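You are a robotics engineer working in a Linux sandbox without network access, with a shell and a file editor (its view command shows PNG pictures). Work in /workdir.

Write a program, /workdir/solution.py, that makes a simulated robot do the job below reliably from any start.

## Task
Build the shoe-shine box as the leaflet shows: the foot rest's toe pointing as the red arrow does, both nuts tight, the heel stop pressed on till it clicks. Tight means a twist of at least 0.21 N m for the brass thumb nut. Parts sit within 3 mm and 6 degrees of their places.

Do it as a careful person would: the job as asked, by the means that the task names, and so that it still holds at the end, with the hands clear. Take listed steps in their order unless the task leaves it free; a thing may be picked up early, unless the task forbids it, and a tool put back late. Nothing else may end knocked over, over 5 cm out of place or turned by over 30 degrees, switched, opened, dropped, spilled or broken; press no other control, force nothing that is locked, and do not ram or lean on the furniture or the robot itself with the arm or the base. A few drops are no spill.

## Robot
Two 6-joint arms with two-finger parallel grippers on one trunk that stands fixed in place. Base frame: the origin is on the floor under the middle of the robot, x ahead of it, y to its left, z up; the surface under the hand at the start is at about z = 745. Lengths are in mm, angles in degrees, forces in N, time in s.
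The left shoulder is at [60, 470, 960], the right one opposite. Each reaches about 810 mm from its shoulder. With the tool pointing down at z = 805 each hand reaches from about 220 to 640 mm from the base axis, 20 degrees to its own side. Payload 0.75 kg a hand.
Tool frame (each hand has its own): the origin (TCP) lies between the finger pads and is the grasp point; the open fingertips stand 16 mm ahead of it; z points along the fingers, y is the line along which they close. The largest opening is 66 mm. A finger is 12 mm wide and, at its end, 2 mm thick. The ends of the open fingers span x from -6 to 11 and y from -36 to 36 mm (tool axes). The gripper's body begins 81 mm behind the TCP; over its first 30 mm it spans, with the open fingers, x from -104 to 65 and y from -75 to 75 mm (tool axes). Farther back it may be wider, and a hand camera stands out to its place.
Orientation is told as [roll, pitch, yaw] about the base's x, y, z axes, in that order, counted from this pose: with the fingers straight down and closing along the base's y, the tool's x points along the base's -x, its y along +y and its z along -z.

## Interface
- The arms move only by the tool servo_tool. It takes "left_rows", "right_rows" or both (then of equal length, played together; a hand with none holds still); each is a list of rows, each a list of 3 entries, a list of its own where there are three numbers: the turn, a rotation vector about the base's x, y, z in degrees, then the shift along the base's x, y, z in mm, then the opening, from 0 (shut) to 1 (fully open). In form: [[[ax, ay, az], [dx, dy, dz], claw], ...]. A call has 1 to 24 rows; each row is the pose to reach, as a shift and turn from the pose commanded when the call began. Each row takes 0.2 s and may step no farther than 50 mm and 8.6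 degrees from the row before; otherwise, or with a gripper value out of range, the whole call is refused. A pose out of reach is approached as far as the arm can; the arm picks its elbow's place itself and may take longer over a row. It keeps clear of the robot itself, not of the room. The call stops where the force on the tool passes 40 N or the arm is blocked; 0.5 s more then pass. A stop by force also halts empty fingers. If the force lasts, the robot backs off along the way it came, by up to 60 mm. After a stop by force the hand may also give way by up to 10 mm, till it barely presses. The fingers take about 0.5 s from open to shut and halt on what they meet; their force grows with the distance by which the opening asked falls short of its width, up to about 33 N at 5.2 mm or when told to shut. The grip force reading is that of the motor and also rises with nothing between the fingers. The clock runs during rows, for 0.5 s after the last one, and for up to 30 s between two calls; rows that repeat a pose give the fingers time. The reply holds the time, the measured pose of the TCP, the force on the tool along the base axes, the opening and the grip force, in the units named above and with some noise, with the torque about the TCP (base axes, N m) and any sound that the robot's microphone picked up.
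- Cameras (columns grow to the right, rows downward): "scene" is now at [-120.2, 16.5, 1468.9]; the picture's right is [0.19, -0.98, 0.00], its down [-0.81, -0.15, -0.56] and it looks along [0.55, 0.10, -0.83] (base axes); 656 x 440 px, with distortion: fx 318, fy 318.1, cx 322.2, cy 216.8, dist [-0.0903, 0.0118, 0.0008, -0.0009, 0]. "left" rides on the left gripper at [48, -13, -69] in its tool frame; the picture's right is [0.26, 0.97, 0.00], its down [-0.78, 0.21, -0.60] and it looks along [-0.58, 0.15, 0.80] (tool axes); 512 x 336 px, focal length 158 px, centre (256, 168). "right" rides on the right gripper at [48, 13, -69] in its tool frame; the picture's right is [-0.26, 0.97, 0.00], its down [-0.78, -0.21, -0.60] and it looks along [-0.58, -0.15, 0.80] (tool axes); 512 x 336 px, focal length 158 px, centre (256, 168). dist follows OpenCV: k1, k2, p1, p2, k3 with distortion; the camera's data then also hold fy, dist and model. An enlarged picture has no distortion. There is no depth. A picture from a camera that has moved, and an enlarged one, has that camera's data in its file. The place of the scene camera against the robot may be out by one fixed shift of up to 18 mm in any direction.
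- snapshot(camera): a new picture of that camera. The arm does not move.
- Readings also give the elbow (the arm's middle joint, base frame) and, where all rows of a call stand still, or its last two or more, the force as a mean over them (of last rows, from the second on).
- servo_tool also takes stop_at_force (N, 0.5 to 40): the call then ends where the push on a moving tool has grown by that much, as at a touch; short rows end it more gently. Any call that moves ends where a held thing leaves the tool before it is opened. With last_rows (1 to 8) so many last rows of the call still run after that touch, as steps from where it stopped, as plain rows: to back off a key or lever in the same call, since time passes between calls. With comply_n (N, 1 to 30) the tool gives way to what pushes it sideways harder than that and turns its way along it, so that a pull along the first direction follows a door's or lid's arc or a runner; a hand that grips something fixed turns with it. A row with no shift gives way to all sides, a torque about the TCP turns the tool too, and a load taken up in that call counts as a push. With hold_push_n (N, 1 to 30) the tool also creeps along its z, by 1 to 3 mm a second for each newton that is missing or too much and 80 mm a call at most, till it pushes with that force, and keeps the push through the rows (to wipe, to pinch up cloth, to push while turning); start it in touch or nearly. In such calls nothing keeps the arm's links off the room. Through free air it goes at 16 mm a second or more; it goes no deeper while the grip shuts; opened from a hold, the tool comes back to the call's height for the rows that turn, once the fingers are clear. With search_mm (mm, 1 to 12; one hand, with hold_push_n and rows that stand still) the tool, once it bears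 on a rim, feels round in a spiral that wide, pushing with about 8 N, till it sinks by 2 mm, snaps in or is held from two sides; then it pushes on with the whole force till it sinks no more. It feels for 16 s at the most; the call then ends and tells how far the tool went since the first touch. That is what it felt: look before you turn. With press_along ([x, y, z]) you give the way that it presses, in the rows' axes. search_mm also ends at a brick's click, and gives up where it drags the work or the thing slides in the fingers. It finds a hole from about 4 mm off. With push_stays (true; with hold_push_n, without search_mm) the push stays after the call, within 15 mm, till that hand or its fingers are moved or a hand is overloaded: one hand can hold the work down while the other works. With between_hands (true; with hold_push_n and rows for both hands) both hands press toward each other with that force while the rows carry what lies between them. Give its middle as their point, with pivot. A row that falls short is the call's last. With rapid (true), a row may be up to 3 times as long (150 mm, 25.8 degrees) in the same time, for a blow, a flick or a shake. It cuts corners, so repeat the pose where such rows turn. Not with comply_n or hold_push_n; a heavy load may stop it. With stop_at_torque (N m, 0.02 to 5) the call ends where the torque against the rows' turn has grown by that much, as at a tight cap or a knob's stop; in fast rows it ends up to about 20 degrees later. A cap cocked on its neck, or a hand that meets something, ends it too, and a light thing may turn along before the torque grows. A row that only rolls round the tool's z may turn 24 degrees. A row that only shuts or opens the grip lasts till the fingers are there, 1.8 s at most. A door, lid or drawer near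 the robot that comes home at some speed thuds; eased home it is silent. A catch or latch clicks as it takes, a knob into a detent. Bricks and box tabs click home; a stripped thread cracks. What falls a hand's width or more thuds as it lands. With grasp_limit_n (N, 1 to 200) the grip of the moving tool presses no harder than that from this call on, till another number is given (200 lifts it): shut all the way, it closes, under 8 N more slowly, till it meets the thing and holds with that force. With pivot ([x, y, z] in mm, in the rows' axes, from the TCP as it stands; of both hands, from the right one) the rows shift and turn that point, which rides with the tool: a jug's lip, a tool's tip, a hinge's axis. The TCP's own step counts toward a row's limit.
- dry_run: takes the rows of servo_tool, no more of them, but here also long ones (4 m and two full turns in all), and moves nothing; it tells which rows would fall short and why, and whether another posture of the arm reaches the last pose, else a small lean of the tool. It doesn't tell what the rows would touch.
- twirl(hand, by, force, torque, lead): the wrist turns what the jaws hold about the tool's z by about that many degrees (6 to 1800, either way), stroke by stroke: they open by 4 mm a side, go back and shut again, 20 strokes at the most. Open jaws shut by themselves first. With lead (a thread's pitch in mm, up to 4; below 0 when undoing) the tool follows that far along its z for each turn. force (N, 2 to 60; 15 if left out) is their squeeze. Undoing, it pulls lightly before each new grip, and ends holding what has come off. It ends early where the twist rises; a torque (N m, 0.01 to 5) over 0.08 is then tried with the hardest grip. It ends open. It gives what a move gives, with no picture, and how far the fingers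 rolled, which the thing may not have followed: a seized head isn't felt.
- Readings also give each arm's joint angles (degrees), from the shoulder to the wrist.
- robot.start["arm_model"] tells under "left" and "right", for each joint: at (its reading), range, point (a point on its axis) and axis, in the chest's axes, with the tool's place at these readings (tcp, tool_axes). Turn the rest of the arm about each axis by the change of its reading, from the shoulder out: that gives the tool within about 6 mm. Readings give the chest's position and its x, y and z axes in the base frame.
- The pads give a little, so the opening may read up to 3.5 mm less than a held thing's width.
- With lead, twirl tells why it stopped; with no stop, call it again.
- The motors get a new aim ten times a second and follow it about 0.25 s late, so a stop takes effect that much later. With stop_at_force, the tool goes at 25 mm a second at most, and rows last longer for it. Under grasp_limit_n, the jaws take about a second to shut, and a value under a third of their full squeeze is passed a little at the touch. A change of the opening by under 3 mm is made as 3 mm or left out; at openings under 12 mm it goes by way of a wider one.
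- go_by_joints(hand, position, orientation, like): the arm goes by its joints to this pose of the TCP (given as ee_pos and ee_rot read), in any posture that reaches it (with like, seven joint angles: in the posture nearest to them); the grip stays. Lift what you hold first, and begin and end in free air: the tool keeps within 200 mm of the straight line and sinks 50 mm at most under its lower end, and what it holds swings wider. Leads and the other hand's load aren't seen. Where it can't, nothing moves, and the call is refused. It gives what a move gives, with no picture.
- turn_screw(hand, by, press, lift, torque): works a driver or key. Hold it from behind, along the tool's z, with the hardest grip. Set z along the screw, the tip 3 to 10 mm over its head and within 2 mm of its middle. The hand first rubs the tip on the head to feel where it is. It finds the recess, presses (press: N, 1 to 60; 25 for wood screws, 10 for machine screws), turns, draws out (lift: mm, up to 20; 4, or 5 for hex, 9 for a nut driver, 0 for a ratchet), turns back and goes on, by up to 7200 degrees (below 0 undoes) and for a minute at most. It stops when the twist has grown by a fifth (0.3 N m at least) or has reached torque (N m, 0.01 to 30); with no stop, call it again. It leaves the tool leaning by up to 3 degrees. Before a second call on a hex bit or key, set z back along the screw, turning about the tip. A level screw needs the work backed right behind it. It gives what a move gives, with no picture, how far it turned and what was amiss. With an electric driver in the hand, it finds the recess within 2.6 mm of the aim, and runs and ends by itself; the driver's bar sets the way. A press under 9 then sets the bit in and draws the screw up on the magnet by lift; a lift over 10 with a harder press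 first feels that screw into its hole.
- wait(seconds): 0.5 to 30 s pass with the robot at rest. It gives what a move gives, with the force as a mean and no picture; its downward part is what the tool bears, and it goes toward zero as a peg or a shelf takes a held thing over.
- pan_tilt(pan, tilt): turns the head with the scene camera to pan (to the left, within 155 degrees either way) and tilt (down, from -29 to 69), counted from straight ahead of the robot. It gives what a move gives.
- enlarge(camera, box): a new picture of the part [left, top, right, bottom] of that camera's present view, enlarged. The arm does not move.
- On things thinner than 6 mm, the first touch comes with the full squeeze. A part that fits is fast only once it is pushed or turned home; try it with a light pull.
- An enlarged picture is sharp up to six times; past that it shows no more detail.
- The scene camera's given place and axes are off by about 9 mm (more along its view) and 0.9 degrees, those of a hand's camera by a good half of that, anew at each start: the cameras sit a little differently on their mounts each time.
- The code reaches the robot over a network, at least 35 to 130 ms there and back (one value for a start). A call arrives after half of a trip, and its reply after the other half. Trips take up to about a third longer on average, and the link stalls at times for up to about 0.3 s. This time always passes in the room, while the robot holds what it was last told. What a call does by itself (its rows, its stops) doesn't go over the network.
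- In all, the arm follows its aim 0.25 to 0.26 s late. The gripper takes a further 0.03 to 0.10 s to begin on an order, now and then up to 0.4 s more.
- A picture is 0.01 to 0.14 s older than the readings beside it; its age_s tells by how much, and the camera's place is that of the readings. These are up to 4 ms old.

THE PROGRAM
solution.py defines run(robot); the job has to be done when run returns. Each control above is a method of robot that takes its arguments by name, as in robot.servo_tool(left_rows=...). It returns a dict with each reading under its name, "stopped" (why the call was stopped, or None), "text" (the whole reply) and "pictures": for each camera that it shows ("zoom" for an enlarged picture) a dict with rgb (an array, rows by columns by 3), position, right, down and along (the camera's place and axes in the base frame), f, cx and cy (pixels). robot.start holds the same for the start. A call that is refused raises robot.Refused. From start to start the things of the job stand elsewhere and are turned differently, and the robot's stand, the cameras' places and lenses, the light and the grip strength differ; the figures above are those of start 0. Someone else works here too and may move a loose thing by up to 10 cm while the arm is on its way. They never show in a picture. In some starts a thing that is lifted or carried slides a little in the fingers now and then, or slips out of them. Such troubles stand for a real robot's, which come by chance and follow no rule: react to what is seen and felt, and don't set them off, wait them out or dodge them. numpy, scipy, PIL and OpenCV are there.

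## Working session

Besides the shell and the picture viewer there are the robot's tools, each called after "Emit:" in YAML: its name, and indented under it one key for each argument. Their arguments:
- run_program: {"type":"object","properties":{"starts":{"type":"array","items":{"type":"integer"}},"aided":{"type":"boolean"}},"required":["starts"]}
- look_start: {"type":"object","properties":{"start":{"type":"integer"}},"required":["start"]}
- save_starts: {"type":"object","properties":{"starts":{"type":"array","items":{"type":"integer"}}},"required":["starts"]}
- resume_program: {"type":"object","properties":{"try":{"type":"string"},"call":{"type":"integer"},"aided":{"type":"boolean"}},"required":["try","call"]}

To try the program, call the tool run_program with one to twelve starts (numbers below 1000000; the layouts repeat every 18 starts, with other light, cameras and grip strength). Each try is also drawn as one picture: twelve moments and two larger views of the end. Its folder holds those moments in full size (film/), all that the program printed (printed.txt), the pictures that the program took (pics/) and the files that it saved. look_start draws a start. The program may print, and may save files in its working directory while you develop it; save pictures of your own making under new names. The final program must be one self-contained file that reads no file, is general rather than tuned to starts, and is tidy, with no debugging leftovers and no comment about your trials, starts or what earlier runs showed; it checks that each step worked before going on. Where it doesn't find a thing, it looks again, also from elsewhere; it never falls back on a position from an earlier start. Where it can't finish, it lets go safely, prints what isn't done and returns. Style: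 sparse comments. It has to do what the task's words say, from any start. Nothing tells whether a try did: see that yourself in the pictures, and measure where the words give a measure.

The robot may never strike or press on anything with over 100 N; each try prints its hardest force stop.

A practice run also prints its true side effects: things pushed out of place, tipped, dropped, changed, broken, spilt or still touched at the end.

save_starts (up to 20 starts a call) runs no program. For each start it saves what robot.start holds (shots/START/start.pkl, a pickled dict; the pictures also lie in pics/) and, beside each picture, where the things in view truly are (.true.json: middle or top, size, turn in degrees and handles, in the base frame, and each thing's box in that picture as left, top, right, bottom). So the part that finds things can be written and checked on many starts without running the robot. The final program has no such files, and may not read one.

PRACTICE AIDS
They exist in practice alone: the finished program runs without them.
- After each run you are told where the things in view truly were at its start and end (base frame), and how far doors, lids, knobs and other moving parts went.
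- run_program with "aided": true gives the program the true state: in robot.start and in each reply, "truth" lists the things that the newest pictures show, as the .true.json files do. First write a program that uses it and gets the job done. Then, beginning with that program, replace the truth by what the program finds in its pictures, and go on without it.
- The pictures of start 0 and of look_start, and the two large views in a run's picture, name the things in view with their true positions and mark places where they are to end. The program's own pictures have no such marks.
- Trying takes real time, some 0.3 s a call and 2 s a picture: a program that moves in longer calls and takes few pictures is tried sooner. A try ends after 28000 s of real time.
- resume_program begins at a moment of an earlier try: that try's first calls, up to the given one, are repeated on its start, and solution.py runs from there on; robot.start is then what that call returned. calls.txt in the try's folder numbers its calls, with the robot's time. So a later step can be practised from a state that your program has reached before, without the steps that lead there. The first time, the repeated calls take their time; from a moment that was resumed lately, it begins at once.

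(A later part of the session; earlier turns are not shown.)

```bash
cd /workdir; cat src/e_arm.py src/f_plan.py
```

```text
# ---------------------------------------------------------------- the arms

UPPER, BEND, FOREARM, WRIST = np.hypot(59.5, 300), np.arctan2(59.5, 300), 300.0, 199.75
JOINT_LOW, JOINT_HIGH = np.array([[-110, -80, 13, -105, 8, -165], [110, 69.3, 170, 105, 124, 165]]) * DEG
TIP = np.array([4.0, 0.0, 16.0])
BODY = Model(box((-38, 15), 150, (-105, -72), ROBOT), box((-40, 42), 84, (-200, -62), ROBOT), box((33, 67), 66, (-105, -58), ROBOT),
             box((-104, -35), 60, (-135, -81), ROBOT), box(100, 110, (-250, -150), ROBOT), step=6.0)
LINK = Model(box(90, 100, (-45, 320), ROBOT), step=12.0)
BASE_PLATE = Frame(np.eye(4), model=Model(box((-200, 183), 1200, (700, 838), ROBOT), step=20.0))
EYE = np.eye(4)
HAND_SIZE, HAND_FOCUS = np.array([512, 336]), 157.8
TREMOR, BEATS = np.array([0.22, 0.3, 0.35, 0.3, 0.3, 0.3]) * DEG, np.array([4, 2, 2, 5, 6, 7])


class Setback(Exception):
    """A step that failed in a way that a fresh look may mend."""


@functools.lru_cache(None)
def blind_fingers(width):
    return fingers(width, ROBOT)


class Arm:
    """Joint angles are the readings plus calibrated offsets; `bias` is what the last look found left over at the tool."""

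    def __init__(self, name):
        self.name, self.side = name, 1 if name == "left" else -1
        self.shoulder = np.array([60.0, 470 * self.side, 960])
        along = unit(np.array([-0.578, 0.1535 * self.side, 0.8015]))
        down = unit(np.cross(along, [0.2565 * self.side, 0.9665, 0]))
        self.mount = pose((47.84, -12.63 * self.side, -69.04), np.c_[np.cross(down, along), down, along])
        self.offsets, self.bias, self.tool, self.held, self.cloth = np.zeros(6), EYE, Frame(EYE), None, None
        self.opening, self.aim, self.slack = 66.0, np.zeros(6), np.zeros(6)
        self.grasp, self.origin, self.held_width, self.tries = None, None, 0.0, 0
        # Per joint: what the gravity model leaves over and a factor on the friction band, with their covariance.
        self.play = np.c_[np.zeros(6), np.ones(6)]
        self.play_cov = np.tile(np.diag([0.15 * DEG, 0.25]) ** 2, (6, 1, 1))

    def chain(self, q):
        R0 = rot_z(q[0])
        R1, R2 = R0 @ rot_y(q[1] + BEND), R0 @ rot_y(q[1] + q[2])
        elbow = self.shoulder + UPPER * R1[:, 2]
        R = R2 @ rot_z(q[3]) @ rot_y(q[4]) @ rot_z(q[5])
        return pose(self.shoulder, R1), pose(elbow, R2), pose(elbow + FOREARM * R2[:, 2] + WRIST * R[:, 2], R)

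    def fk(self, q):
        return self.chain(q)[2]

    def jacobian(self, q):
        """In the tool's axes."""
        upper, fore, M = self.chain(q)
        wrist = M[:3, 3] - WRIST * M[:3, 2]
        axes = np.array([UP, upper[:3, 1], upper[:3, 1], fore[:3, 2], fore[:3, :3] @ rot_z(q[3])[:, 1], M[:3, 2]])
        lever = M[:3, 3] - np.array([self.shoulder, self.shoulder, fore[:3, 3], wrist, wrist, wrist])
        return np.vstack([M[:3, :3].T @ np.cross(axes, lever).T, M[:3, :3].T @ axes.T])

    def ik(self, M, draw_in=False):
        """Joint angles for a pose, or None; with draw_in, a pose out of reach is pulled toward the shoulder."""
        w = M[:3, 3] - WRIST * M[:3, 2] - self.shoulder
        r, most = np.hypot(w[0], w[1]), UPPER + FOREARM - (4.0 if draw_in else 0.3)
        if r * r + w[2] ** 2 > most ** 2:
            if not draw_in or abs(w[2]) > most:
                return None
            r = np.sqrt(most ** 2 - w[2] ** 2)
        bend = acos((r * r + w[2] ** 2 - UPPER ** 2 - FOREARM ** 2) / (2 * UPPER * FOREARM))
        q0 = np.arctan2(w[1], w[0])
        q1 = np.arctan2(r, w[2]) - np.arctan2(FOREARM * np.sin(bend), UPPER + FOREARM * np.cos(bend)) - BEND
        R = (rot_z(q0) @ rot_y(q1 + bend + BEND)).T @ M[:3, :3]
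        q = np.array([q0, q1, bend + BEND, np.arctan2(R[1, 2], R[0, 2]), acos(R[2, 2]), np.arctan2(R[2, 1], -R[2, 0])])
        within = np.clip(q, JOINT_LOW + self.offsets, JOINT_HIGH + self.offsets)
        return within if abs(q - within).max() <= 2.5 * DEG * draw_in else None

    def sag(self, q):
        """How far gravity draws each joint from its aim."""
        upper, fore, M = self.chain(q)
        out = np.array([np.cos(q[0]), np.sin(q[0]), 0])
        a, b, c = upper[:3, 2] @ out, fore[:3, 2] @ out, M[:3, 2] @ out
        elbow = 3.75 * b + 0.74 * c
        return np.array([0, 0.15 * (6.15 * a + elbow), 0.2 * elbow, 0, 0, 0]) * DEG

    def read(self, reply):
        name = self.name
        q = np.delete(reply[name + "_joint angles"], 2) * DEG * ([-1, 1, 1, -1, 1, -1] if self.side > 0 else 1)
        M = pose(reply[name + "_ee_pos"], Rotation.from_euler("xyz", reply[name + "_ee_rot"], degrees=True).as_matrix() @ DOWN)
        scale = 1 / spread(0.03, 0.03)
        J = np.vstack([self.jacobian(q) * scale[:, None], np.eye(6) / (0.03 * DEG)])
        self.reading = q + np.linalg.lstsq(J, np.r_[untwist(inv(self.fk(q)) @ M) * scale, np.zeros(6)], rcond=None)[0]
        self.width, self.force = reply[name + "_grip_width"], np.array(reply[name + "_wrist_force"])
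        self.tool.local = self.fk(self.q) @ self.bias

    @property
    def q(self):
        return self.reading + self.offsets

    @property
    def gripping(self):
        return self.width > 0.75 * self.held_width - 2.6

    def band(self, q):
        """The half width of each joint's friction band; the shoulder's grows with its load."""
        return np.array([0.24, 0.2, 0.42, 0.16, 0.14, 0.28]) * DEG + [0, 0.5 * abs(self.sag(q)[1]), 0, 0, 0, 0]

    def aim_for(self, q, slack):
        return q - self.offsets - self.sag(q) - self.play[:, 0] + self.play[:, 1] * self.band(q) * slack

    def aims(self, path):
        """Aims that take the joints along a path, each one leading its joint by the friction band."""
        aims, before = [], self.q
        for q in path:
            self.slack = np.clip(self.slack + (q - before) / (0.025 * DEG), -1, 1)
            aims.append(self.aim_for(q, self.slack))
            before = q
        return aims

    def learn(self, start):
        """Updates the friction model after a move through free air."""
        miss, band = self.aim_for(self.q, self.slack) - self.aim, self.band(self.q)
        for j, travel in enumerate(self.reading - start):
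            P = self.play_cov[j]
            P += np.diag([min(0.1 * abs(travel), 0.06 * DEG), 0.02]) ** 2
            if travel * self.slack[j] > 0.5 * DEG and abs(miss[j]) < 1.2 * DEG:
                h = np.array([1, -self.slack[j] * band[j]])
                gain = P @ h / (h @ P @ h + (0.15 * DEG + 0.1 * band[j] + 0.01 * abs(travel)) ** 2)
                self.play[j] += gain * miss[j]
                P -= np.outer(gain, h @ P)
        self.play[:, 1] = np.clip(self.play[:, 1], 0.4, 2)

    def shape(self, q, width):
        upper, fore, M = self.chain(q)
        return [(blind_fingers(round(width)), M), (BODY, M), (LINK, fore), (LINK, upper)]

    def solids(self, q=None):
        return [Frame(M, model=model) for model, M in self.shape(self.q if q is None else q, self.width)]

    def clearance(self, q, width, things, load=None, enough=30.0):
        """Least gap between the arm, with a (model, pose in the tool) load, and the things or the table."""
        shape = self.shape(q, width)[:3]
        shape += [(load[0], shape[0][1] @ load[1])] if load else []
        least = enough
        for k, (model, M) in enumerate(shape):
            extra = (0, 4, 10, 0)[k]
            low = (model.corners @ M[2, :3]).min() + M[2, 3]
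            least = min(least, low - TABLE_Z - extra)
            for thing in things + [BASE_PLATE]:
                W = thing.world
                if least > -3 and low - extra - least < W[2, 3] + (thing.model.body @ W[2, :3]).max() + 130 * (thing.kind == "floor"):
                    least = min(least, gap(model, M, thing.model, W, max(least, 0) + extra) - extra)
        return least

    def strain(self, q):
        """How much a posture costs in precision."""
        tilt = acos(-self.fk(q)[2, 2]) / DEG
        near_limit = np.maximum(1 - np.minimum(q - JOINT_LOW, JOINT_HIGH - q) / (np.array([1, 5, 28, 25, 18, 12]) * DEG), 0)
        return (tilt / 45) ** 2 + 3 * (near_limit ** 2).sum() + 0.05 * abs(q[5])

    def line(self, A, B, step=12.0):
        """Joint path of a straight move, with a short first row to take up the slack."""
        length = max(norm(B[:3, 3] - A[:3, 3]), 250 * norm(rotvec(B[:3, :3] @ A[:3, :3].T)))
        n = int(length / step) + 1
        shares = ([0.7 / length] if length / n > 2.5 else []) + [(k + 1) / n for k in range(n)]
        return [self.ik(blend(A, B, s) @ inv(self.bias), True) for s in shares]

    def sweep(self, a, b, step=36.0):
        """Joint path of a move that is straight in the joints."""
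        poses = [self.fk(a + (b - a) * k / 4) for k in range(5)]
        length = 4 * max(max(norm(B[:3, 3] - A[:3, 3]), 330 * norm(rotvec(B[:3, :3] @ A[:3, :3].T))) for A, B in zip(poses, poses[1:]))
        n = int(length / step) + 1
        return [a + (b - a) * (k + 1) / n for k in range(n)]

    def rise(self, q, things, load, least):
        """Postures above this one, 20 mm apart, as far up as they are free."""
        path, M = [q], self.fk(q)
        while len(path) < 17:
            q = self.ik(raised(M, 20 * len(path)), True)
            if q is None or self.clearance(q, self.opening, things, load, 12) < least:
                return
            path.append(q)
            yield q

    def route(self, goal, things):
        """A free joint path to the goal: up, across and down, as low as it can be."""
        load = self.held and (self.held.model, self.held.local)
        ends = [self.clearance(q, self.opening, things, load, 19) - 1 for q in (self.q, goal)]
        across = self.sweep(self.q, goal, 15)
        if len(across) < 9 and all(self.clearance(q, self.opening, things, load, 19) > min(ends) for q in across):
            return self.sweep(self.q, goal)
        up, down = ([q] + list(self.rise(q, things, load, min(end, 6))) for q, end in zip((self.q, goal), ends))
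        free = [[k for k, q in enumerate(side) if self.clearance(q, self.opening, things, load, 19) > 18] for side in (up, down)]
        for i, j in sorted(itertools.product(*[ks[::2] + ks[-1:] for ks in free]), key=lambda ij: sum(ij) + max(ij)):
            across = self.sweep(up[i], down[j], 18)
            if all(self.clearance(q, self.opening, things, load, 19) > 18 for q in across[len(across) // 2::-1] + across[len(across) // 2:]):
                return up[1:i + 1] + up[i:i + 1] * (i > 0) + self.sweep(up[i], down[j]) + down[j::-1] * (j > 0)
        return None


class Rig:
    """The robot: both arms and the three cameras."""

    def __init__(self, robot):
        self.robot, self.arms = robot, [Arm("left"), Arm("right")]
        self.head, self.lens, self.cloth = Frame(EYE), None, None
        self.take(robot.start)

    def take(self, reply):
        self.reply = reply
        for arm in self.arms:
            arm.read(reply)

    def other(self, arm):
        return self.arms[arm is self.arms[0]]

    def send(self, aims, **options):
        """Plays joint aims, the same number for each arm given."""
        tracks = {arm: [arm.aim] + list(track) for arm, track in aims.items()}
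        pieces = [1] + [max(len(arm.sweep(t[k], t[k + 1], 45)) for arm, t in tracks.items()) for k in range(len(next(iter(aims.values()))))]
        tracks = {arm: [t[k - 1] + (t[k] - t[k - 1]) * (i + 1) / pieces[k] for k in range(1, len(t)) for i in range(pieces[k])]
                  for arm, t in tracks.items()}
        for k in range(0, sum(pieces) - 1, 24):
            rows = {}
            for arm, track in tracks.items():
                A = arm.fk(arm.aim)
                rows[arm.name + "_rows"] = [[(rotvec(B[:3, :3] @ A[:3, :3].T) / DEG).tolist(), (B[:3, 3] - A[:3, 3]).tolist(), arm.opening / 66]
                                            for B in map(arm.fk, track[k:k + 24])]
                arm.aim = track[k:k + 24][-1]
            self.take(self.robot.servo_tool(**rows, **options))
            if self.reply["stopped"]:
                for arm in tracks:
                    arm.aim, arm.slack = arm.reading.copy(), np.zeros(6)
                raise Setback("the %s arm was stopped: %s" % (" and ".join(a.name for a in tracks), self.reply["stopped"]))

    def follow(self, arm, path, free=True, **options):
        if not path or any(q is None for q in path):
            raise Setback("the %s arm has no free way" % arm.name)
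        start, fast = arm.reading, len(arm.sweep(([arm.q] + path)[-2], path[-1], 13)) > 1
        self.send({arm: arm.aims(path + path[-1:] * 2 * fast)}, **options)
        if free:
            arm.learn(start)

    def straight(self, arm, M, step=12.0, free=True):
        self.follow(arm, arm.line(arm.tool.world, M, step), free)

    def settle(self, arm, M, points=(TIP,), within=1.5, tries=2):
        """Corrects until these points of the tool are where the pose M puts them."""
        for _ in range(tries):
            if norm(apply(M, points) - apply(arm.tool.world, points), axis=1).max() < within:
                break
            self.straight(arm, M)

    def shake(self, arm, poses, size=1.0):
        """Goes through the poses with trembling joints, which frees them of friction and lets a part find its hole."""
        aims, k = [], np.arange(len(poses))
        sizes = np.minimum(np.minimum(k + 1, 2) / 2, k[::-1] / 5)
        for M, n, share in zip(poses, k, sizes):
            q = arm.ik(M @ inv(arm.bias), True)
            if q is None:
                raise Setback("the %s arm doesn't reach" % arm.name)
            aims.append(arm.aim_for(q, 0) + share * (arm.band(q) * arm.play[:, 1] + size * TREMOR) * (1 - 2 * (2 * n // BEATS % 2)) * [1, 1, -1, -1, 1, -1])
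        arm.slack = np.zeros(6)
        self.send({arm: aims})

    def relax(self, arm):
        arm.slack = np.zeros(6)
        self.send({arm: [arm.aim_for(arm.q, arm.slack)]})

    def grip(self, arm, width, **options):
        arm.opening = float(np.clip(width, 0, 66))
        self.send({arm: [arm.aim] * 2}, **options)

    def reset(self, arm, q):
        """Goes by the joints, after which the commanded pose is known again."""
        arm.aim, arm.slack = arm.aim_for(q, 0), np.zeros(6)
        M = arm.fk(arm.aim)
        like = np.insert(arm.aim * ([-1, 1, 1, -1, 1, -1] if arm.side > 0 else 1), 2, 0) / DEG
        self.take(self.robot.go_by_joints(hand=arm.name, position=M[:3, 3].tolist(), like=like.tolist(),
                                          orientation=Rotation.from_matrix(M[:3, :3] @ DOWN).as_euler("xyz", degrees=True).tolist()))

    def enlarge(self, camera, uv, size, zoom=6):
        low, high = uv.min(0), uv.max(0)
        half = size / 2 * np.clip(((high - low) / size).max(), 1 / zoom, 1)
        centre = np.clip((low + high) / 2, half, size - half)
        reply = self.robot.enlarge(camera=camera, box=[int(round(v)) for v in np.r_[centre - half, centre + half]])
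        return reply["pictures"]["zoom"]

    def scene_picture(self, points):
< truncated lines 288-340 >
...          [Step("heel stop", flat(-77, 0, 180), HALF_TURNS, (9, 0, 0, 0))]]


def grasps_at(pad, point, azimuth, width, tilts, cost=0.0, fine=True):
    """Tool poses in a part's frame that close along a level line; only `fine` ones are used to fit the part."""
    for tilt, roll in itertools.product(tilts, (0, np.pi)):
        R = rot_z(azimuth * DEG) @ rot_y(tilt * DEG) @ DOWN @ rot_z(roll)
        yield Grasp(pose(point - R @ pad, R), width, min(width + SPARE, 66), cost, fine)


@functools.lru_cache(None)
def grasps(kind):
    some, many, circle, sides = range(-36, 37, 6), [*range(-110, 111, 10), -55, 55], range(0, 180, 15), range(0, 360, 90)
    sets = {
        "post": [((0, 0, z), a, 28, many, c) for z, c in ((78, 0), (86, 0.3), (58, 0.5)) for a in (0, 90)]
        + [((0, 0, 107), a, 8, (45, 52, 57, 62), 1.5, False) for a in range(0, 360, 10)]
        + [(rot_z((a + off) * DEG) @ (4, 0, z), a + off, 28 + 0.3 * abs(off), (70, 90, 110), 1 + abs(off) / 12, False)
           for z in (22, 32, 58, 78) for a in sides for off in (-22, -12, 12, 22)]
        + [(rot_z(a * DEG) @ (shallow, 0, z), a, 28, range(60, 121, 15), 0.8 + shallow / 10, False)
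           for z in (22, 32, 44, 80) for a in sides for shallow in (0, 7)],
        "side wall": [((x * s, 0, 41), 0, 6, some, c) for x, c in ((11, 0), (35, 1.5)) for s in SIGNS],
        "end wall": [((x * s, 0, z), 0, 6, some, (x / 36) ** 2 + (z - 69) / 10) for x in (16, 22, 28, 34) for z in (69, 75) for s in SIGNS],
        "divider": [((x, 0, 42), 0, 6, some, abs(x) / 25) for x in (-25, 0, 25)],
        "rail": [((0, y, 8.5), 90, 28, some, abs(y) / 30, abs(y) < 30) for y in (-68, -45, -20, 0, 20, 45, 68)],
        "bridge": [((x, 0, 8.5), 0, 40, some, abs(x) / 25, abs(x) < 30) for x in (-75, -18, 0, 18, 75)],
        "foot rest": [((x, 0, 8), 0, 51 + 0.126 * (x + 20), some, abs(x - 5) / 25, abs(x) < 30) for x in (-40, -15, 5, 25)],
        "nut": [((0, 0, 7.5), a, 29, (0,)) for a in circle] + [((0, 0, 10), a, 29, (-35, -25, -15, 15, 25, 35), 0, False) for a in circle],
        "pillar": [((0, 0, 28), a, 28, range(-48, 49, 12)) for a in circle],
        "heel stop": [((0, 0, 10), a, w, tilts, (a == 0) / 3, tilts is not some) for a, w in ((90, 17.8), (0, 37.6)) for tilts in ((0,), some)]}
    model, pad = MODELS[kind], PAD * [kind != "nut", 1, 1]
    return [g for s in sets[kind] for g in grasps_at(pad, *s)
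            if gap(BODY, g.pose, model, EYE, 9) > 8 and gap(blind_fingers(round(g.opening)), g.pose, model, EYE, 3) > 2]


def backed(M, distance):
    """The tool drawn upward within the plane of its fingers."""
    return pose(distance * unit(UP - M[2, 1] * M[:3, 1])) @ M


def levelled(R):
    """The nearest turn with one of its axes plumb."""
    k = np.argmax(abs(R[2]))
    axis = R[:, k] * np.sign(R[2, k])
    return rotmat(unit(np.cross(axis, UP)) * acos(axis[2])) @ R


def heading(arm, point):
    return np.arctan2(*(point - arm.shoulder)[1::-1])


def cheapest(moves):
    return sorted((m for m in moves if m.cost < np.inf), key=lambda m: m.cost)


def effort(arm, M, rise):
    """Strain of working at a tool pose and `rise` above it."""
    if M[2, 2] < -0.25:
        low = arm.ik(M)
        high = None if low is None else arm.ik(raised(M, rise))
        if high is not None:
            return max(arm.strain(low), arm.strain(high))
    return np.inf


def roomy(arm, M, grasp, things, least=2.0):
    """Whether the hand can come to this grasp, shut there and leave."""
    postures = ((arm.ik(backed(M, d), d > 0), grasp.opening) for d in (0, 14, 30, 50))
    return all(q is not None and arm.clearance(q, width, things, None, max(least, 0) + 1) > least
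               for q, width in itertools.chain(postures, [(arm.ik(M), grasp.width)]))


def free_height(thing, things):
    """How far a thing has to go up to be out of whatever it stands in."""
    return next((h for h in range(4, 100, 4) if all(
        gap(thing.model, raised(thing.world, h), t.model, t.world, 3) > 2 for t in things if t is not thing)), 100)


def picks(arms, thing, things):
    """The grasps that are in reach and free, the easiest first."""
    others, rise = [t for t in things if t is not thing], free_height(thing, things) + 2
    moves = cheapest(Move(g.cost + 0.6 * effort(arm, thing.world @ g.pose, rise), arm, g, None) for arm in arms for g in grasps(thing.kind))
    for narrower, least in ((0, 2), (5, 0.5), (6, -2.5)):
        tight = (m._replace(grasp=m.grasp._replace(opening=m.grasp.opening - narrower)) for m in moves[:260])
        free = [m for m in tight if roomy(m.arm, thing.world @ m.grasp.pose, m.grasp, others, least)]
        if free:
            break
    return free


def fittings(moves, floor, steps):
    """Each pick carried on to each open place."""
    return cheapest(Move(m.cost + 0.7 * (m.arm.side != step.side) + 1.5 * effort(m.arm, floor @ M @ m.grasp.pose, step.gates[0].height + HOVER),
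                         m.arm, m.grasp, (step, M)) for m in moves if m.grasp.fine for step in steps for M in step.poses)


def direct_move(moves, thing, floor, steps, things):
    others = [t for t in things if t is not thing]
    return next((m for least in (5.5, 1)[thing.kind not in WALLS:] for m in fittings(moves, floor, steps)
                 if roomy(m.arm, floor @ m.target[1] @ m.grasp.pose, m.grasp, others, least)), None)


def takers(arms, kind, floor, steps, upright):
    """Grasps that lead on from a resting part, with what is then left to do as their cost."""
    ends = fittings([Move(g.cost, arm, g, None) for arm in arms for g in grasps(kind)], floor, steps)
    best = []
    for arm in arms:
        own = cheapest({id(m.grasp): m for m in ends[::-1] if m.arm is arm and (upright or m.grasp.pose[2, 2] > -0.87)}.values())
        best += own[:24] if upright else own[:36]
    worker = next(arm for arm in arms if arm.side == steps[0].side)
    if kind == "post":
        return best + [Move(3.0, worker, g, None) for g in grasps(kind) if not upright and g.cost == 0 and abs(g.pose[2, 2] + 0.7) < 0.08]
    return best + [Move(2.2 + g.cost, worker, g, None) for g in grasps(kind) if not g.fine][::3]


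def free_spots(table, taken):
    """Spots on the bare table, and the room around each."""
    spots = np.array([p for p in itertools.product(range(250, 700, 25), range(-550, 680, 25)) if cv2.pointPolygonTest(table, p, True) > 50])
    for model, M in taken:
        spots = spots[model.distance(apply(inv(M), np.c_[spots, np.full(len(spots), TABLE_Z + 3)])) > 0]
    room = cKDTree(np.vstack([apply(M, model.cloud) for model, M in taken])[:, :2]).query(spots)[0]
    return spots[room > 34], room[room > 34]


def staged_move(arms, moves, thing, floor, steps, things, table, keep_off):
    """One of the picks, carried on to a free spot on the table from which the part is fitted most easily."""
    others, kind, source = [t for t in things if t is not thing], thing.kind, thing.world
    taken = [(t.model, t.world) for t in others] + [(MODELS["floor"], M) for M in keep_off]
    rests = [np.eye(3)] + [levelled(source[:3, :3])] * int(source[2, 2] < 0.9)
    moves = moves[:8] + moves[8::len(moves) // (8 if len(rests) == 1 else 40) + 1]
    spots, room = free_spots(table, taken)
    if not moves or not len(spots):
        return None
    giver = norm(spots - moves[0].arm.shoulder[:2], axis=1)
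    taker = norm(spots - next(arm for arm in arms if arm.side == steps[0].side).shoulder[:2], axis=1)
    away, roominess = norm(spots - source[:2, 3], axis=1), np.minimum(room, 60 + thing.model.radius / 2)
    ranks = [abs(taker - 450) / 4 + away / 10, abs(giver - 590) / 2 + away / 20, np.maximum(np.maximum(giver, taker), 550) / 2 + away / 4]
    chosen, options = [], []
    for n, rank in enumerate(ranks):
        for k in np.argsort(rank - roominess):
            if len(chosen) < 6 * (n + 1) and all(norm(spots[k] - spots[j]) > 40 for j in chosen):
                chosen.append(k)
    for rest in rests:
        later = takers(arms, kind, floor, steps, rest is rests[0])
        for k, yaw in itertools.product(chosen, range(0, 360, 15 if kind not in ROUND else 45)):
            M = rest_on(kind, rot_z(yaw * DEG) @ rest, *spots[k])
            if room[k] > thing.model.radius + 18 or all(gap(thing.model, M, model, W, 19) > 18 for model, W in taken):
                puts = cheapest(m._replace(cost=m.cost + 0.6 * effort(m.arm, M @ m.grasp.pose, 8)) for m in moves)[:2]
                takes = puts and cheapest(m._replace(cost=m.cost + 0.6 * effort(m.arm, M @ m.grasp.pose, 8)) for m in later)[:3]
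                crowding = (max(90 - room[k], 0) / 60) ** 2 + away[k] / 1000
                options += [(a.cost + b.cost + crowding, M, (a, b)) for a in puts for b in takes]
                options += [(a.cost + 8 + taker[k] / 200 + crowding, M, (a,)) for a in puts[:1]]
    for cost, M, pair in sorted(options, key=lambda o: o[0]):
        if all(roomy(m.arm, M @ m.grasp.pose, m.grasp, others) for m in pair):
            return Move(cost, pair[0].arm, pair[0].grasp, M)
    return None


def rake_move(arms, thing, things):
    """A stroke of the shut fingers that draws a low part nearer: the grasp is its first pose, the target its last."""
    others, model, strokes = [t for t in things if t is not thing], thing.model, []
    longest = np.eye(3)[np.argmax(model.high - model.low)] * (model.high - model.low).max()
    for arm, share, swing in itertools.product(arms, (-0.42, 0.42), (0, -30, 30)):
        point = apply(thing.world, model.centre + share * longest) * [1, 1, 0] + (TABLE_Z + 7) * UP
        out = rot_z(heading(arm, point) + swing * DEG)[:, 0]
        crossed = [t for t in others if gap(model, pose(-50 * out) @ thing.world, t.model, t.world, 3) < 2]
        for tilt, behind in itertools.product(range(0, 48, 3), range(20, 60, 2)):
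            turns = [rot_z(heading(arm, point)) @ rot_y(-a * DEG) @ DOWN for a in (tilt, 0.75 * tilt)]
            A, B = (pose(point + d * out - R @ TIP, R) for d, R in zip((behind, -65), turns))
            postures = [arm.ik(M) for M in (A, raised(A, 20), blend(A, B, 0.5), B)]
            if all(q is not None for q in postures) and gap(blind_fingers(0), A, model, thing.world) > 5 - tilt / 6 and all(
                    arm.clearance(q, 0, others, None, 2) > 1 for q in postures):
                cost = arm.strain(postures[0]) + abs(swing) / 30 + sum(1 if t.model.radius < 30 else 9 for t in crossed)
                strokes.append(Move(cost, arm, Grasp(inv(thing.world) @ A, 0, 0, 0, False), inv(thing.world) @ B))
                break
    return min(strokes, key=lambda m: m.cost, default=None)


def rod_grasp(arm, floor, end, tilt, swing, roll):
    p = apply(floor, (112 * end, 0, 120))
    R = rot_z(heading(arm, p) + swing * DEG) @ rot_y(-tilt * DEG) @ DOWN @ rot_z(roll * DEG)
    return pose(p - R @ PAD, R)


def rod_holds(arms, poses, ends, fitted):
    """A hold on its rod for each arm that lasts through these poses of the floor, with the postures."""
    ranked = []
    for arm, end in zip(arms, ends):
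        holds = [(end, *h) for h in itertools.product(range(0, 60, 6), (0, -25, 25, -70, 70), (0, 180))]
        costs = [max(effort(arm, rod_grasp(arm, M, *h), 15) for M in (poses[0], poses[len(poses) // 2], poses[-1])) for h in holds]
        ranked.append([(c, h) for c, h in sorted(zip(costs, holds))[:30] if c < 4.5 and all(
            gap(blind_fingers(26), inv(M) @ rod_grasp(arm, M, *h), t.model, t.local, 4) > 3 for t in fitted for M in (poses[0], poses[-1]))][:12])
    for (_, left), (_, right) in sorted(itertools.product(*ranked), key=lambda pair: pair[0][0] + pair[1][0]):
        postures = [[arm.ik(rod_grasp(arm, M, *h)) for arm, h in zip(arms, (left, right))] for M in poses]
        if all(q is not None for qs in postures for q in qs) and all(
                gap(*a, *b, 21) > 20 for qs in postures[::2] for a in arms[0].shape(qs[0], 66)[:3] for b in arms[1].shape(qs[1], 66)[:3]):
            return (left, right), postures
    return None


def stretch(arm, floor):
    """How far the arm has to reach to the farthest wall."""
    return norm(apply(floor, [(119, 0, 0), (-119, 0, 0), (0, 73, 0), (0, -73, 0)])[:, :2] - arm.shoulder[:2], axis=1).max()


def floor_move(arms, worker, floor, things):
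    """How to carry the floor by its rods to where the worker reaches it well: legs of (poses, holds), and what is in the way."""
    fixed = [t for t in things if t.kind in ("rack", "leaflet")]
    parts = [t for t in things if t.parent is None and t is not floor and t not in fixed]
    model, start = floor.model, floor.world
    before = {t: gap(model, start, t.model, t.world, 15) for t in fixed + parts}

    def touched(poses, among, margin):
        return [t for t in among if before[t] < 2 and t in parts
                or any(gap(model, M, t.model, t.world, 15) < min(margin, before[t] - 1.5) for M in poses)]

    sites = []
    for x, y, turn, way in itertools.product(range(302, 440, 12), range(0, 190, 10), (0, -8, 8, -15, 15, -22, 22), SIGNS):
        M = flat(x, y * worker.side, TABLE_Z, (90 * way + turn) * DEG)
        swing, far = abs(wrap(yaw_of(M) - yaw_of(start))), stretch(worker, M)
        if apply(M, model.body)[:, 0].min() > 198 and swing < 115 * DEG and far < 604:
            sites.append(((max(far - 532, 0) / 25) ** 2 + x / 50 + y / 150 + (turn / 12) ** 2 + swing, M))
    sites = itertools.islice(((c, M) for c, M in sorted(sites, key=lambda s: s[0])
                              if all(gap(model, M, t.model, t.world, 12) > 11 for t in fixed)), 12)
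    ways = []
    for cost, M in sites:
        for dx, dy, share in [(0, 0, 0.5)] + list(itertools.product((-50, 0, -115), (-60, -120, 0), (0, 0.5, 1))):
            via = pose((start[:3, 3] + M[:3, 3]) / 2 + (dx, dy, 0), blend(start, M, share)[:3, :3])
            poses = [blend(A, B, k / 8) for A, B in ((start, via), (via, M)) for k in range(1, 9)]
            if min(apply(P, model.body)[:, 0].min() for P in poses) > 196 and not touched(poses, fixed, 10):
                in_way = touched(poses[1::2], parts, 14)
                ways.append((cost + len(in_way) + np.hypot(dx, dy) / 200 + abs(share - 0.5) / 2, [start] + poses))
                if not in_way or len(ways) % 4 == 0:
                    break
    for _, poses in sorted(ways, key=lambda w: w[0]):
        ends = [np.sign(poses[-1][1, 0]) * arm.side for arm in arms]
        for cuts in ((0, 16), (0, 8, 16), (0, 3, 9, 16)):
            legs = [(poses[a:b + 1], rod_holds(arms, poses[a:b + 1], ends, family(floor, things)[1:])) for a, b in zip(cuts, cuts[1:])]
            if all(holds for _, holds in legs):
                brushed = [t for t in parts if any(arm.clearance(q, 40, [t], None, 13) < 12
                                                   for _, holds in legs for qs in holds[1][::2] for arm, q in zip(arms, qs))]
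                return [(leg, holds[0]) for leg, holds in legs], list(dict.fromkeys(touched(poses, parts, 14) + brushed))
    return None
```

```bash
cd /workdir; tail -22 src/e_arm.py; head -42 src/f_plan.py; cat src/g_sight.py
```

```text
        centre = np.clip((low + high) / 2, half, size - half)
        reply = self.robot.enlarge(camera=camera, box=[int(round(v)) for v in np.r_[centre - half, centre + half]])
        return reply["pictures"]["zoom"]

    def scene_picture(self, points):
        lens = self.lens
        p = apply(inv(self.head.world), points)
        xy = p[:, :2] / p[:, 2:]
        r2 = (xy * xy).sum(1, keepdims=True)
        uv = lens["f"] * xy * (1 + lens["dist"][0] * r2 + lens["dist"][1] * r2 * r2) + [lens["cx"], lens["cy"]]
        return self.enlarge("scene", uv, np.array(lens["rgb"].shape[1::-1]))

    def scene_view(self, picture, frame=None):
        return View(picture, frame or self.head, self.cloth, self.arms[0].solids() + self.arms[1].solids() + [BASE_PLATE])

    def hand_view(self, arm, points):
        """An enlarged picture that holds the points; it is valid until the arm moves."""
        camera = Frame(arm.mount, arm.tool)
        p = apply(inv(camera.world), points)
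        uv = np.clip(HAND_SIZE / 2 + HAND_FOCUS * p[:, :2] / np.maximum(p[:, 2:], 10), 0, HAND_SIZE)
        blockers = [Frame(EYE, arm.tool, blind_fingers(round(arm.width))), BASE_PLATE] + self.other(arm).solids()
        return View(self.enlarge(arm.name, uv, HAND_SIZE), camera, arm.cloth, blockers)


# ---------------------------------------------------------------- planning

Grasp = namedtuple("Grasp", "pose width opening cost fine")
Gate = namedtuple("Gate", "height end give")
Move = namedtuple("Move", "cost arm grasp target")
PAD = np.array([4.0, 0.0, 12.0])
HOVER, SPARE = 9.0, 13.0
WALLS = ("side wall", "end wall", "divider")


class Step:
    """One part's place in the floor's frame.

    A gate is a height at which the part meets its mates, with one of its two ends and how far the mates give.
    """

    def __init__(self, kind, place, turns, *gates, aside=0):
        self.kind, self.poses, self.aside, self.part = kind, [place @ turn for turn in turns], flat(aside, 0), None
        self.gates = [Gate(height, np.array([x, y, 0.0]), give) for height, x, y, give in gates]
        self.side = 1 if kind in WALLS + ("post",) else -1


def leaflet_steps():
    any_turn = [flat(0, 0, 0, a * DEG) for a in range(0, 360, 30)]
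    return [[Step("post", flat(112 * a, 66 * b, 7, k * np.pi / 2), [EYE], (14, 0, 0, 0)) for k, (a, b) in enumerate(CORNERS)],
            [Step("side wall", flat(0, 73.5 * s, 21), HALF_TURNS, (84, 104, 0, 1.5)) for s in SIGNS],
            [Step("end wall", flat(119.5 * s, 0, 21, np.pi / 2), HALF_TURNS, (84, 58, 0, 1.2), aside=11 * s) for s in SIGNS],
            [Step("divider", flat(0, 0, 21, np.pi / 2), HALF_TURNS, (55, 70, 0, 1.2), (18, 73, 0, 0))],
            [Step("rail", flat(112 * s, 0, 105), HALF_TURNS, (38, 0, 0, 0), (12, 0, 66, 0)) for s in SIGNS],
            [Step("bridge", flat(0, 0, 119), HALF_TURNS, (24, 112, 0, 0))],
            [Step("nut", flat(112 * s, 0, 133), any_turn, (10, 0, 0, 0)) for s in SIGNS],
            [Step("pillar", flat(45 * s, 0, 133), any_turn, (11, 0, 0, 0)) for s in SIGNS],
            [Step("foot rest", flat(0, 0, 167), [EYE], (11, 45, 0, 0))],
            [Step("heel stop", flat(-77, 0, 180), HALF_TURNS, (9, 0, 0, 0))]]


def grasps_at(pad, point, azimuth, width, tilts, cost=0.0, fine=True):
    """Tool poses in a part's frame that close along a level line; only `fine` ones are used to fit the part."""
    for tilt, roll in itertools.product(tilts, (0, np.pi)):
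        R = rot_z(azimuth * DEG) @ rot_y(tilt * DEG) @ DOWN @ rot_z(roll)


# ---------------------------------------------------------------- knowing where things are

OFFSET_SPREAD = np.array([0.9, 0.5, 0.7, 2.3, 1.6, 2.2]) * DEG
TOOL_SPREAD = spread(1.5, 0.4)


def around(point, radius, height=0.0):
    return np.asarray(point) + np.array([(a * radius, b * radius, z) for a, b in CORNERS for z in (0, height)])


def outline(thing, margin=0.0):
    return apply(thing.world, box(*zip(thing.model.low - margin, thing.model.high + margin), 0)[0])


def shift_between(A, B, model):
    return norm(apply(A, model.body) - apply(B, model.body), axis=1).max()


class Bench(Rig):
    """The robot with its knowledge of the table."""

    def __init__(self, robot):
        super().__init__(robot)
        self.floor, self.leaflet, self.rack = (Frame(EYE, kind=k) for k in ("floor", "leaflet", "rack"))
        self.things, self.lost, self.table, self.looks = [], [], None, Counter()

    def present(self):
        return [t for t in self.things if not set(t.chain()) & set(self.lost)]

    def obstacles(self, arm):
        return [t for t in self.present() if t is not arm.held] + self.other(arm).solids()

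    def travel(self, arm, M, alone=True):
        """Goes to a pose by a free way; when working alone, the other arm makes room if it has to."""
        goal, other = arm.ik(M, True), self.other(arm)
        if goal is None:
            raise Setback("the %s arm doesn't reach" % arm.name)
        path = arm.route(goal, self.obstacles(arm))
        if alone and (path is None or min(gap(*a, *b, 46) for a in arm.shape(goal, 66) for b in other.shape(other.q, 66)) < 45):
            self.park(other)
            path = arm.route(goal, self.obstacles(arm))
        self.follow(arm, path)
        arm.bias = EYE
        arm.read(self.reply)

    def park(self, arm):
        M = pose((200, 700 * arm.side, 1060), rot_z(59 * DEG * arm.side) @ DOWN)
        if norm(arm.tool.world[:3, 3] - M[:3, 3]) > 60:
            self.travel(arm, M, False)

    def sweep_both(self, x, y, z, yaw):
        goals = [arm.ik(pose((x, y * arm.side, z), rot_z(yaw * DEG * arm.side) @ DOWN)) for arm in self.arms]
        n = max(len(arm.sweep(arm.q, q)) for arm, q in zip(self.arms, goals))
        starts = [arm.reading for arm in self.arms]
        self.send({arm: arm.aims([*np.linspace(arm.q, q, n + 1)[1:], q]) for arm, q in zip(self.arms, goals)})
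        for arm, start in zip(self.arms, starts):
            arm.learn(start)

    @staticmethod
    def overlook(arm, point, distance, pitch, swing=0, roll=0, off=17):
        """A tool pose whose camera sees the point from this far, `pitch` degrees off the plumb."""
        R = rot_z(heading(arm, point) + swing * DEG) @ rot_y(-pitch * DEG) @ DOWN @ rot_z(roll * DEG) @ rot_y(off * DEG)
        return pose(point - R @ (arm.mount[:3, 3] + distance * rot_y(-off * DEG)[:, 2]), R)

    def viewpoints(self, arm, point, distance, lowest):
        """Free poses above `lowest` that show the point, the steepest first."""
        obstacles = self.obstacles(arm)
        for pitch, farther in itertools.product(range(10, 75, 10), (1, 1.25)):
            M = self.overlook(arm, point, distance * farther, pitch)
            q = arm.ik(M)
            if q is not None and M[2, 3] > lowest and q[2] > 22 * DEG and arm.clearance(q, 66, obstacles) > 25:
                yield M

    def calibrate_mounts(self):
        """Places each hand camera against its own fingers."""
        self.sweep_both(280, 520, 1020, -20)
        cameras, pairs = {arm: Frame(arm.mount, arm.tool) for arm in self.arms}, {arm: [] for arm in self.arms}
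        for opening in (26, 46, 66):
            for arm in self.arms:
                arm.opening = opening
            self.send({arm: [arm.aim] * 3 for arm in self.arms})
            for arm in self.arms:
                picture = self.enlarge(arm.name, np.array([[96, 90], [416, 300]]), HAND_SIZE)
                pairs[arm].append((View(picture, cameras[arm]), Frame(EYE, arm.tool, fingers(arm.width, FINGER))))
        for arm, camera in cameras.items():
            fit(pairs[arm], {camera: spread(3.5, 0.6)}, reach=50, rounds=(14,))
            fit(pairs[arm], {camera: spread(2, 0.3)}, reach=14)
            arm.mount = camera.local

    def table_view(self):
        boxes = [box(x, y, (TABLE_Z, 830), 0)[0] for x in ((230, 540), (500, 860)) for y in ((-600, -170), (-200, 250), (220, 680))]
        return self.scene_view(mosaic([self.scene_picture(b) for b in boxes]))

    def first_survey(self):
        self.sweep_both(200, 700, 1060, 59)
        self.robot.pan_tilt(pan=0, tilt=48)
        self.lens = self.robot.snapshot(camera="scene")["pictures"]["scene"]
        axes = Rotation.from_matrix(np.c_[self.lens["right"], self.lens["down"], self.lens["along"]]).as_matrix()
        self.head.local = pose(self.lens["position"], axes)
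        view, floor, leaflet, rack = self.table_view(), self.floor, self.leaflet, self.rack
        view.cloth = self.cloth = cloth_hue(view)
        floor.local = next(Survey(view).poses(floor, [], 1), None)
        if floor.local is None:
            raise Setback("the floor of the box is not in sight")
        fit([(view, floor)], {self.head: spread((9, 9, 14), 0.7), floor: loose(floor, 6, 4)}, [], 25, (8, 5, 4))
        floor.local = floor.local @ HALF_TURNS[arrow_end(floor, [view])]
        survey = Survey(view)
        leaflet.local = survey.leaflet()
        fit([(view, leaflet)], {leaflet: loose(leaflet, 12, 1.5)}, [], 30, (6,))
        self.things = [floor, leaflet, rack] + [Frame(flat(x, 0, 6, np.pi / 2), rack, kind=kind) for x, kind in RACK_SLOTS]
        self.lost = locate([rack], self.things, [survey])
        known = self.present()
        fit([(view, t) for t in known], {self.head: spread(3, 0.3), **{t: loose(t, 2, 1) for t in known if not t.parent}}, known)
        parts = [Frame(EYE, kind=kind) for kind, count in KIT.items() for _ in range(count)]
        self.things += parts
        self.table = survey.table
        self.lost = locate(self.lost + parts, self.things, [Survey(view, self.table)])

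    def floor_sightings(self, arm):
        """Views of the floor from unlike postures, each with the joint readings."""
        centre, sightings = apply(self.floor.world, (0, 0, 21)), []
        for swing, roll, pitch in ((0, 0, 35), (-25, 60, 50), (25, 130, 25), (0, 0, 60), (25, -60, 45), (-25, -130, 30)):
            for more, distance in itertools.product((0, 8, -8, 16, 24), (340, 300, 400)):
                M = self.overlook(arm, centre, distance, pitch + more, swing, roll)
                q = arm.ik(M)
                if q is not None and arm.strain(q) < 2.5 and M[2, 3] > 950 and arm.clearance(q, 66, self.obstacles(arm), None, 60) > 55:
                    self.follow(arm, arm.sweep(arm.q, q))
                    view = self.hand_view(arm, around(centre, 180))
                    view.frame.parent = view.blockers[0].parent = Frame(arm.tool.world)
                    sightings.append((arm, arm.reading, view))
                    break
        self.follow(arm, arm.sweep(arm.q, arm.ik(pose((200, 700 * arm.side, 1060), rot_z(59 * DEG * arm.side) @ DOWN))))
        arm.cloth = np.median([cloth_hue(view) for _, _, view in sightings], axis=0)
        return sightings

    def calibrate_joints(self):
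        """Finds the joint offsets with which both arms see the floor in one place, and moves the survey there."""
        floor, things = self.floor, self.present()
        sightings = [s for arm in self.arms for s in self.floor_sightings(arm)]
        for doubt, reach in ((1, 45), (0.3, 16), (0.1, None)):
            seen = []
            for arm, reading, view in sightings:
                tool, J = view.frame.parent, arm.jacobian(reading) * OFFSET_SPREAD
                tool.local, view.cloth = arm.fk(reading + arm.offsets), arm.cloth
                cov = doubt ** 2 * (J @ J.T + np.diag(spread(6, 0.5) ** 2)) + np.diag(TOOL_SPREAD ** 2)
                if fit([(view, floor)], {tool: cov}, things, reach, (8, 5))[0][0].share() > 0.4:
                    seen.append((arm, reading, tool.local))
            if min(sum(s[0] is arm for s in seen) for arm in self.arms) < 2:
                raise Setback("the hand cameras don't find the floor of the box")

            def misses(x):
                offsets = {arm: x[6 * k:6 * k + 6] * OFFSET_SPREAD for k, arm in enumerate(self.arms)}
                G = floor.world @ flat(10 * x[12], 10 * x[13], 0, x[14] * DEG) @ inv(floor.world)
                r = [untwist(inv(arm.fk(reading + offsets[arm])) @ G @ M) / spread(0.9, 0.25) for arm, reading, M in seen]
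                return np.concatenate([x] + [v / (1 + v @ v / 25) ** 0.25 for v in r]), offsets, G

            _, offsets, G = misses(least_squares(lambda x: misses(x)[0], np.zeros(15)).x)
            for frame in [self.head] + [t for t in self.things if not t.parent]:
                frame.local = G @ frame.local
            self.table = (self.table @ G[:2, :2].T + G[:2, 3]).astype(np.float32)
            for arm in self.arms:
                arm.offsets = offsets[arm]
                arm.read(self.reply)

    def prepare(self):
        for arm in self.arms:
            self.reset(arm, arm.q)
        self.calibrate_mounts()
        self.first_survey()
        self.calibrate_joints()
        self.search()

    def resurvey(self):
        """Checks the things on the table against a new view from above, and looks for those that are gone."""
        for arm in self.arms:
            self.park(arm)
        view = self.table_view()
        for thing in [t for t in self.present() if t.parent is None and t is not self.leaflet]:
            before = thing.local
            if colour_share(view, thing, self.present())[1] > 0.35:
                if judge(thing, self.present(), [view], 8) < 0.4:
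                    self.lost.append(thing)
                if shift_between(before, thing.local, thing.model) < 5:
                    thing.local = before
        if self.lost:
            self.lost = locate(self.lost, self.things, [Survey(view, self.table)])
        self.search()

    def search(self):
        """Looks over the table with the hand cameras until nothing is lost."""
        points = [np.array([x, y, TABLE_Z]) for x in (310, 520, 730) for y in range(-450, 700, 220)]
        while self.lost and points:
            last = (self.rack if self.lost[0].local is EYE else self.lost[0]).world[:3, 3]
            point = points.pop(np.argmin(norm(points - last, axis=1)))
            arm = self.arms[int(point[1] < 0)]
            M = None if arm.held else next(self.viewpoints(arm, point, 320, 930), None)
            if M is not None:
                self.travel(arm, M)
                self.lost = locate(self.lost, self.things, [Survey(self.hand_view(arm, around(point, 160, 80)), self.table)])

    def sight(self, arm, views, subjects, free, reach=None):
        """Fits the free frames and the arm's tool to the subjects in the views; returns how well each subject fits."""
        things = self.present()
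        subjects = [t for t in things if set(subjects) & set(t.chain())]
        arm.tool.local = arm.fk(arm.q)
        free = {arm.tool: TOOL_SPREAD, **free, **{v.frame.chain()[-1]: spread(1, 0.15) for v in views if v.frame.parent is not arm.tool}}
        edges, _ = fit([(v, t) for v in views for t in subjects], free, things, reach)
        arm.bias = inv(arm.fk(arm.q)) @ arm.tool.local
        return {t: sum(e.support() for e in edges if e.thing is t) / max(sum(e.count for e in edges if e.thing is t), 12) for t in subjects}

    def turn_post(self, post, views):
        """Gives the post the quarter turn in which its grooves are seen."""
        start, trials = post.local, []
        for turn in QUARTER_TURNS:
            post.local = start @ turn
            edges = [Edges(view, post, self.present(), 4, 3000) for view in views]
            trials.append((sum(e.support(2) - 0.4 * e.count for e in edges), post.local))
        post.local = max(trials, key=lambda t: t[0])[1]

    def refit_post(self, post, view, reach):
        start, trials = post.local, []
        upright = [flat(0, 0, 0, a * DEG) for a in (0, 22, 45, -22)]
        for turn in upright if post.world[2, 2] > 0.7 else (EYE, pose((0, 0, 112), rot_x(np.pi))):
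            post.local = start @ turn
            judge(post, self.present(), [view], reach)
            self.turn_post(post, [view])
            trials.append((judge(post, self.present(), [view], reach // 2), post.local))
        post.local = max(trials, key=lambda t: t[0])[1]

    def inspect(self, arm, thing):
        """Refits a resting thing from the hand camera; tells whether it is still about where it was."""
        base, before, kept = thing.parent or thing, thing.world, {t: t.local for t in thing.chain()}
        view = self.hand_view(arm, outline(thing, 14))
        reach = int(min(10 * view.f / norm(view.frame.world[:3, 3] - apply(before, thing.model.centre)), 50))
        if base.kind == "post":
            self.refit_post(thing, view, reach)
        else:
            judge(base, self.present(), [view], reach)
        free = {base: loose(base, 3, 3, *leeway(base))}
        if thing is not base:
            free[thing] = spread((6, 0.4, 0.1), (1.5, 0.1, 0.4)) if base is self.rack else spread(1.5, 2)
        share = self.sight(arm, [view], [base], free, 10)[thing]
        least = 0.2 if thing.kind in WALLS else max(0.5 - 0.05 * self.looks[thing], 0.35)
        self.looks[thing] += 1
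        if share > least and colour_share(view, thing, self.present())[0] > 0.45:
            return shift_between(before, thing.world, thing.model) < 9 and (norm(arm.bias[:3, 3]) < 5 or self.looks[thing] > 2)
        for frame, local in kept.items():
            frame.local = local
        arm.bias = EYE
        arm.read(self.reply)
        if thing is base:
            view = self.hand_view(arm, around(before[:3, 3], 130 + thing.model.radius, 60))
            if not locate([thing], self.present(), [Survey(view, self.table)]):
                return False
        raise Setback("the %s is not where it was" % thing.kind)
```

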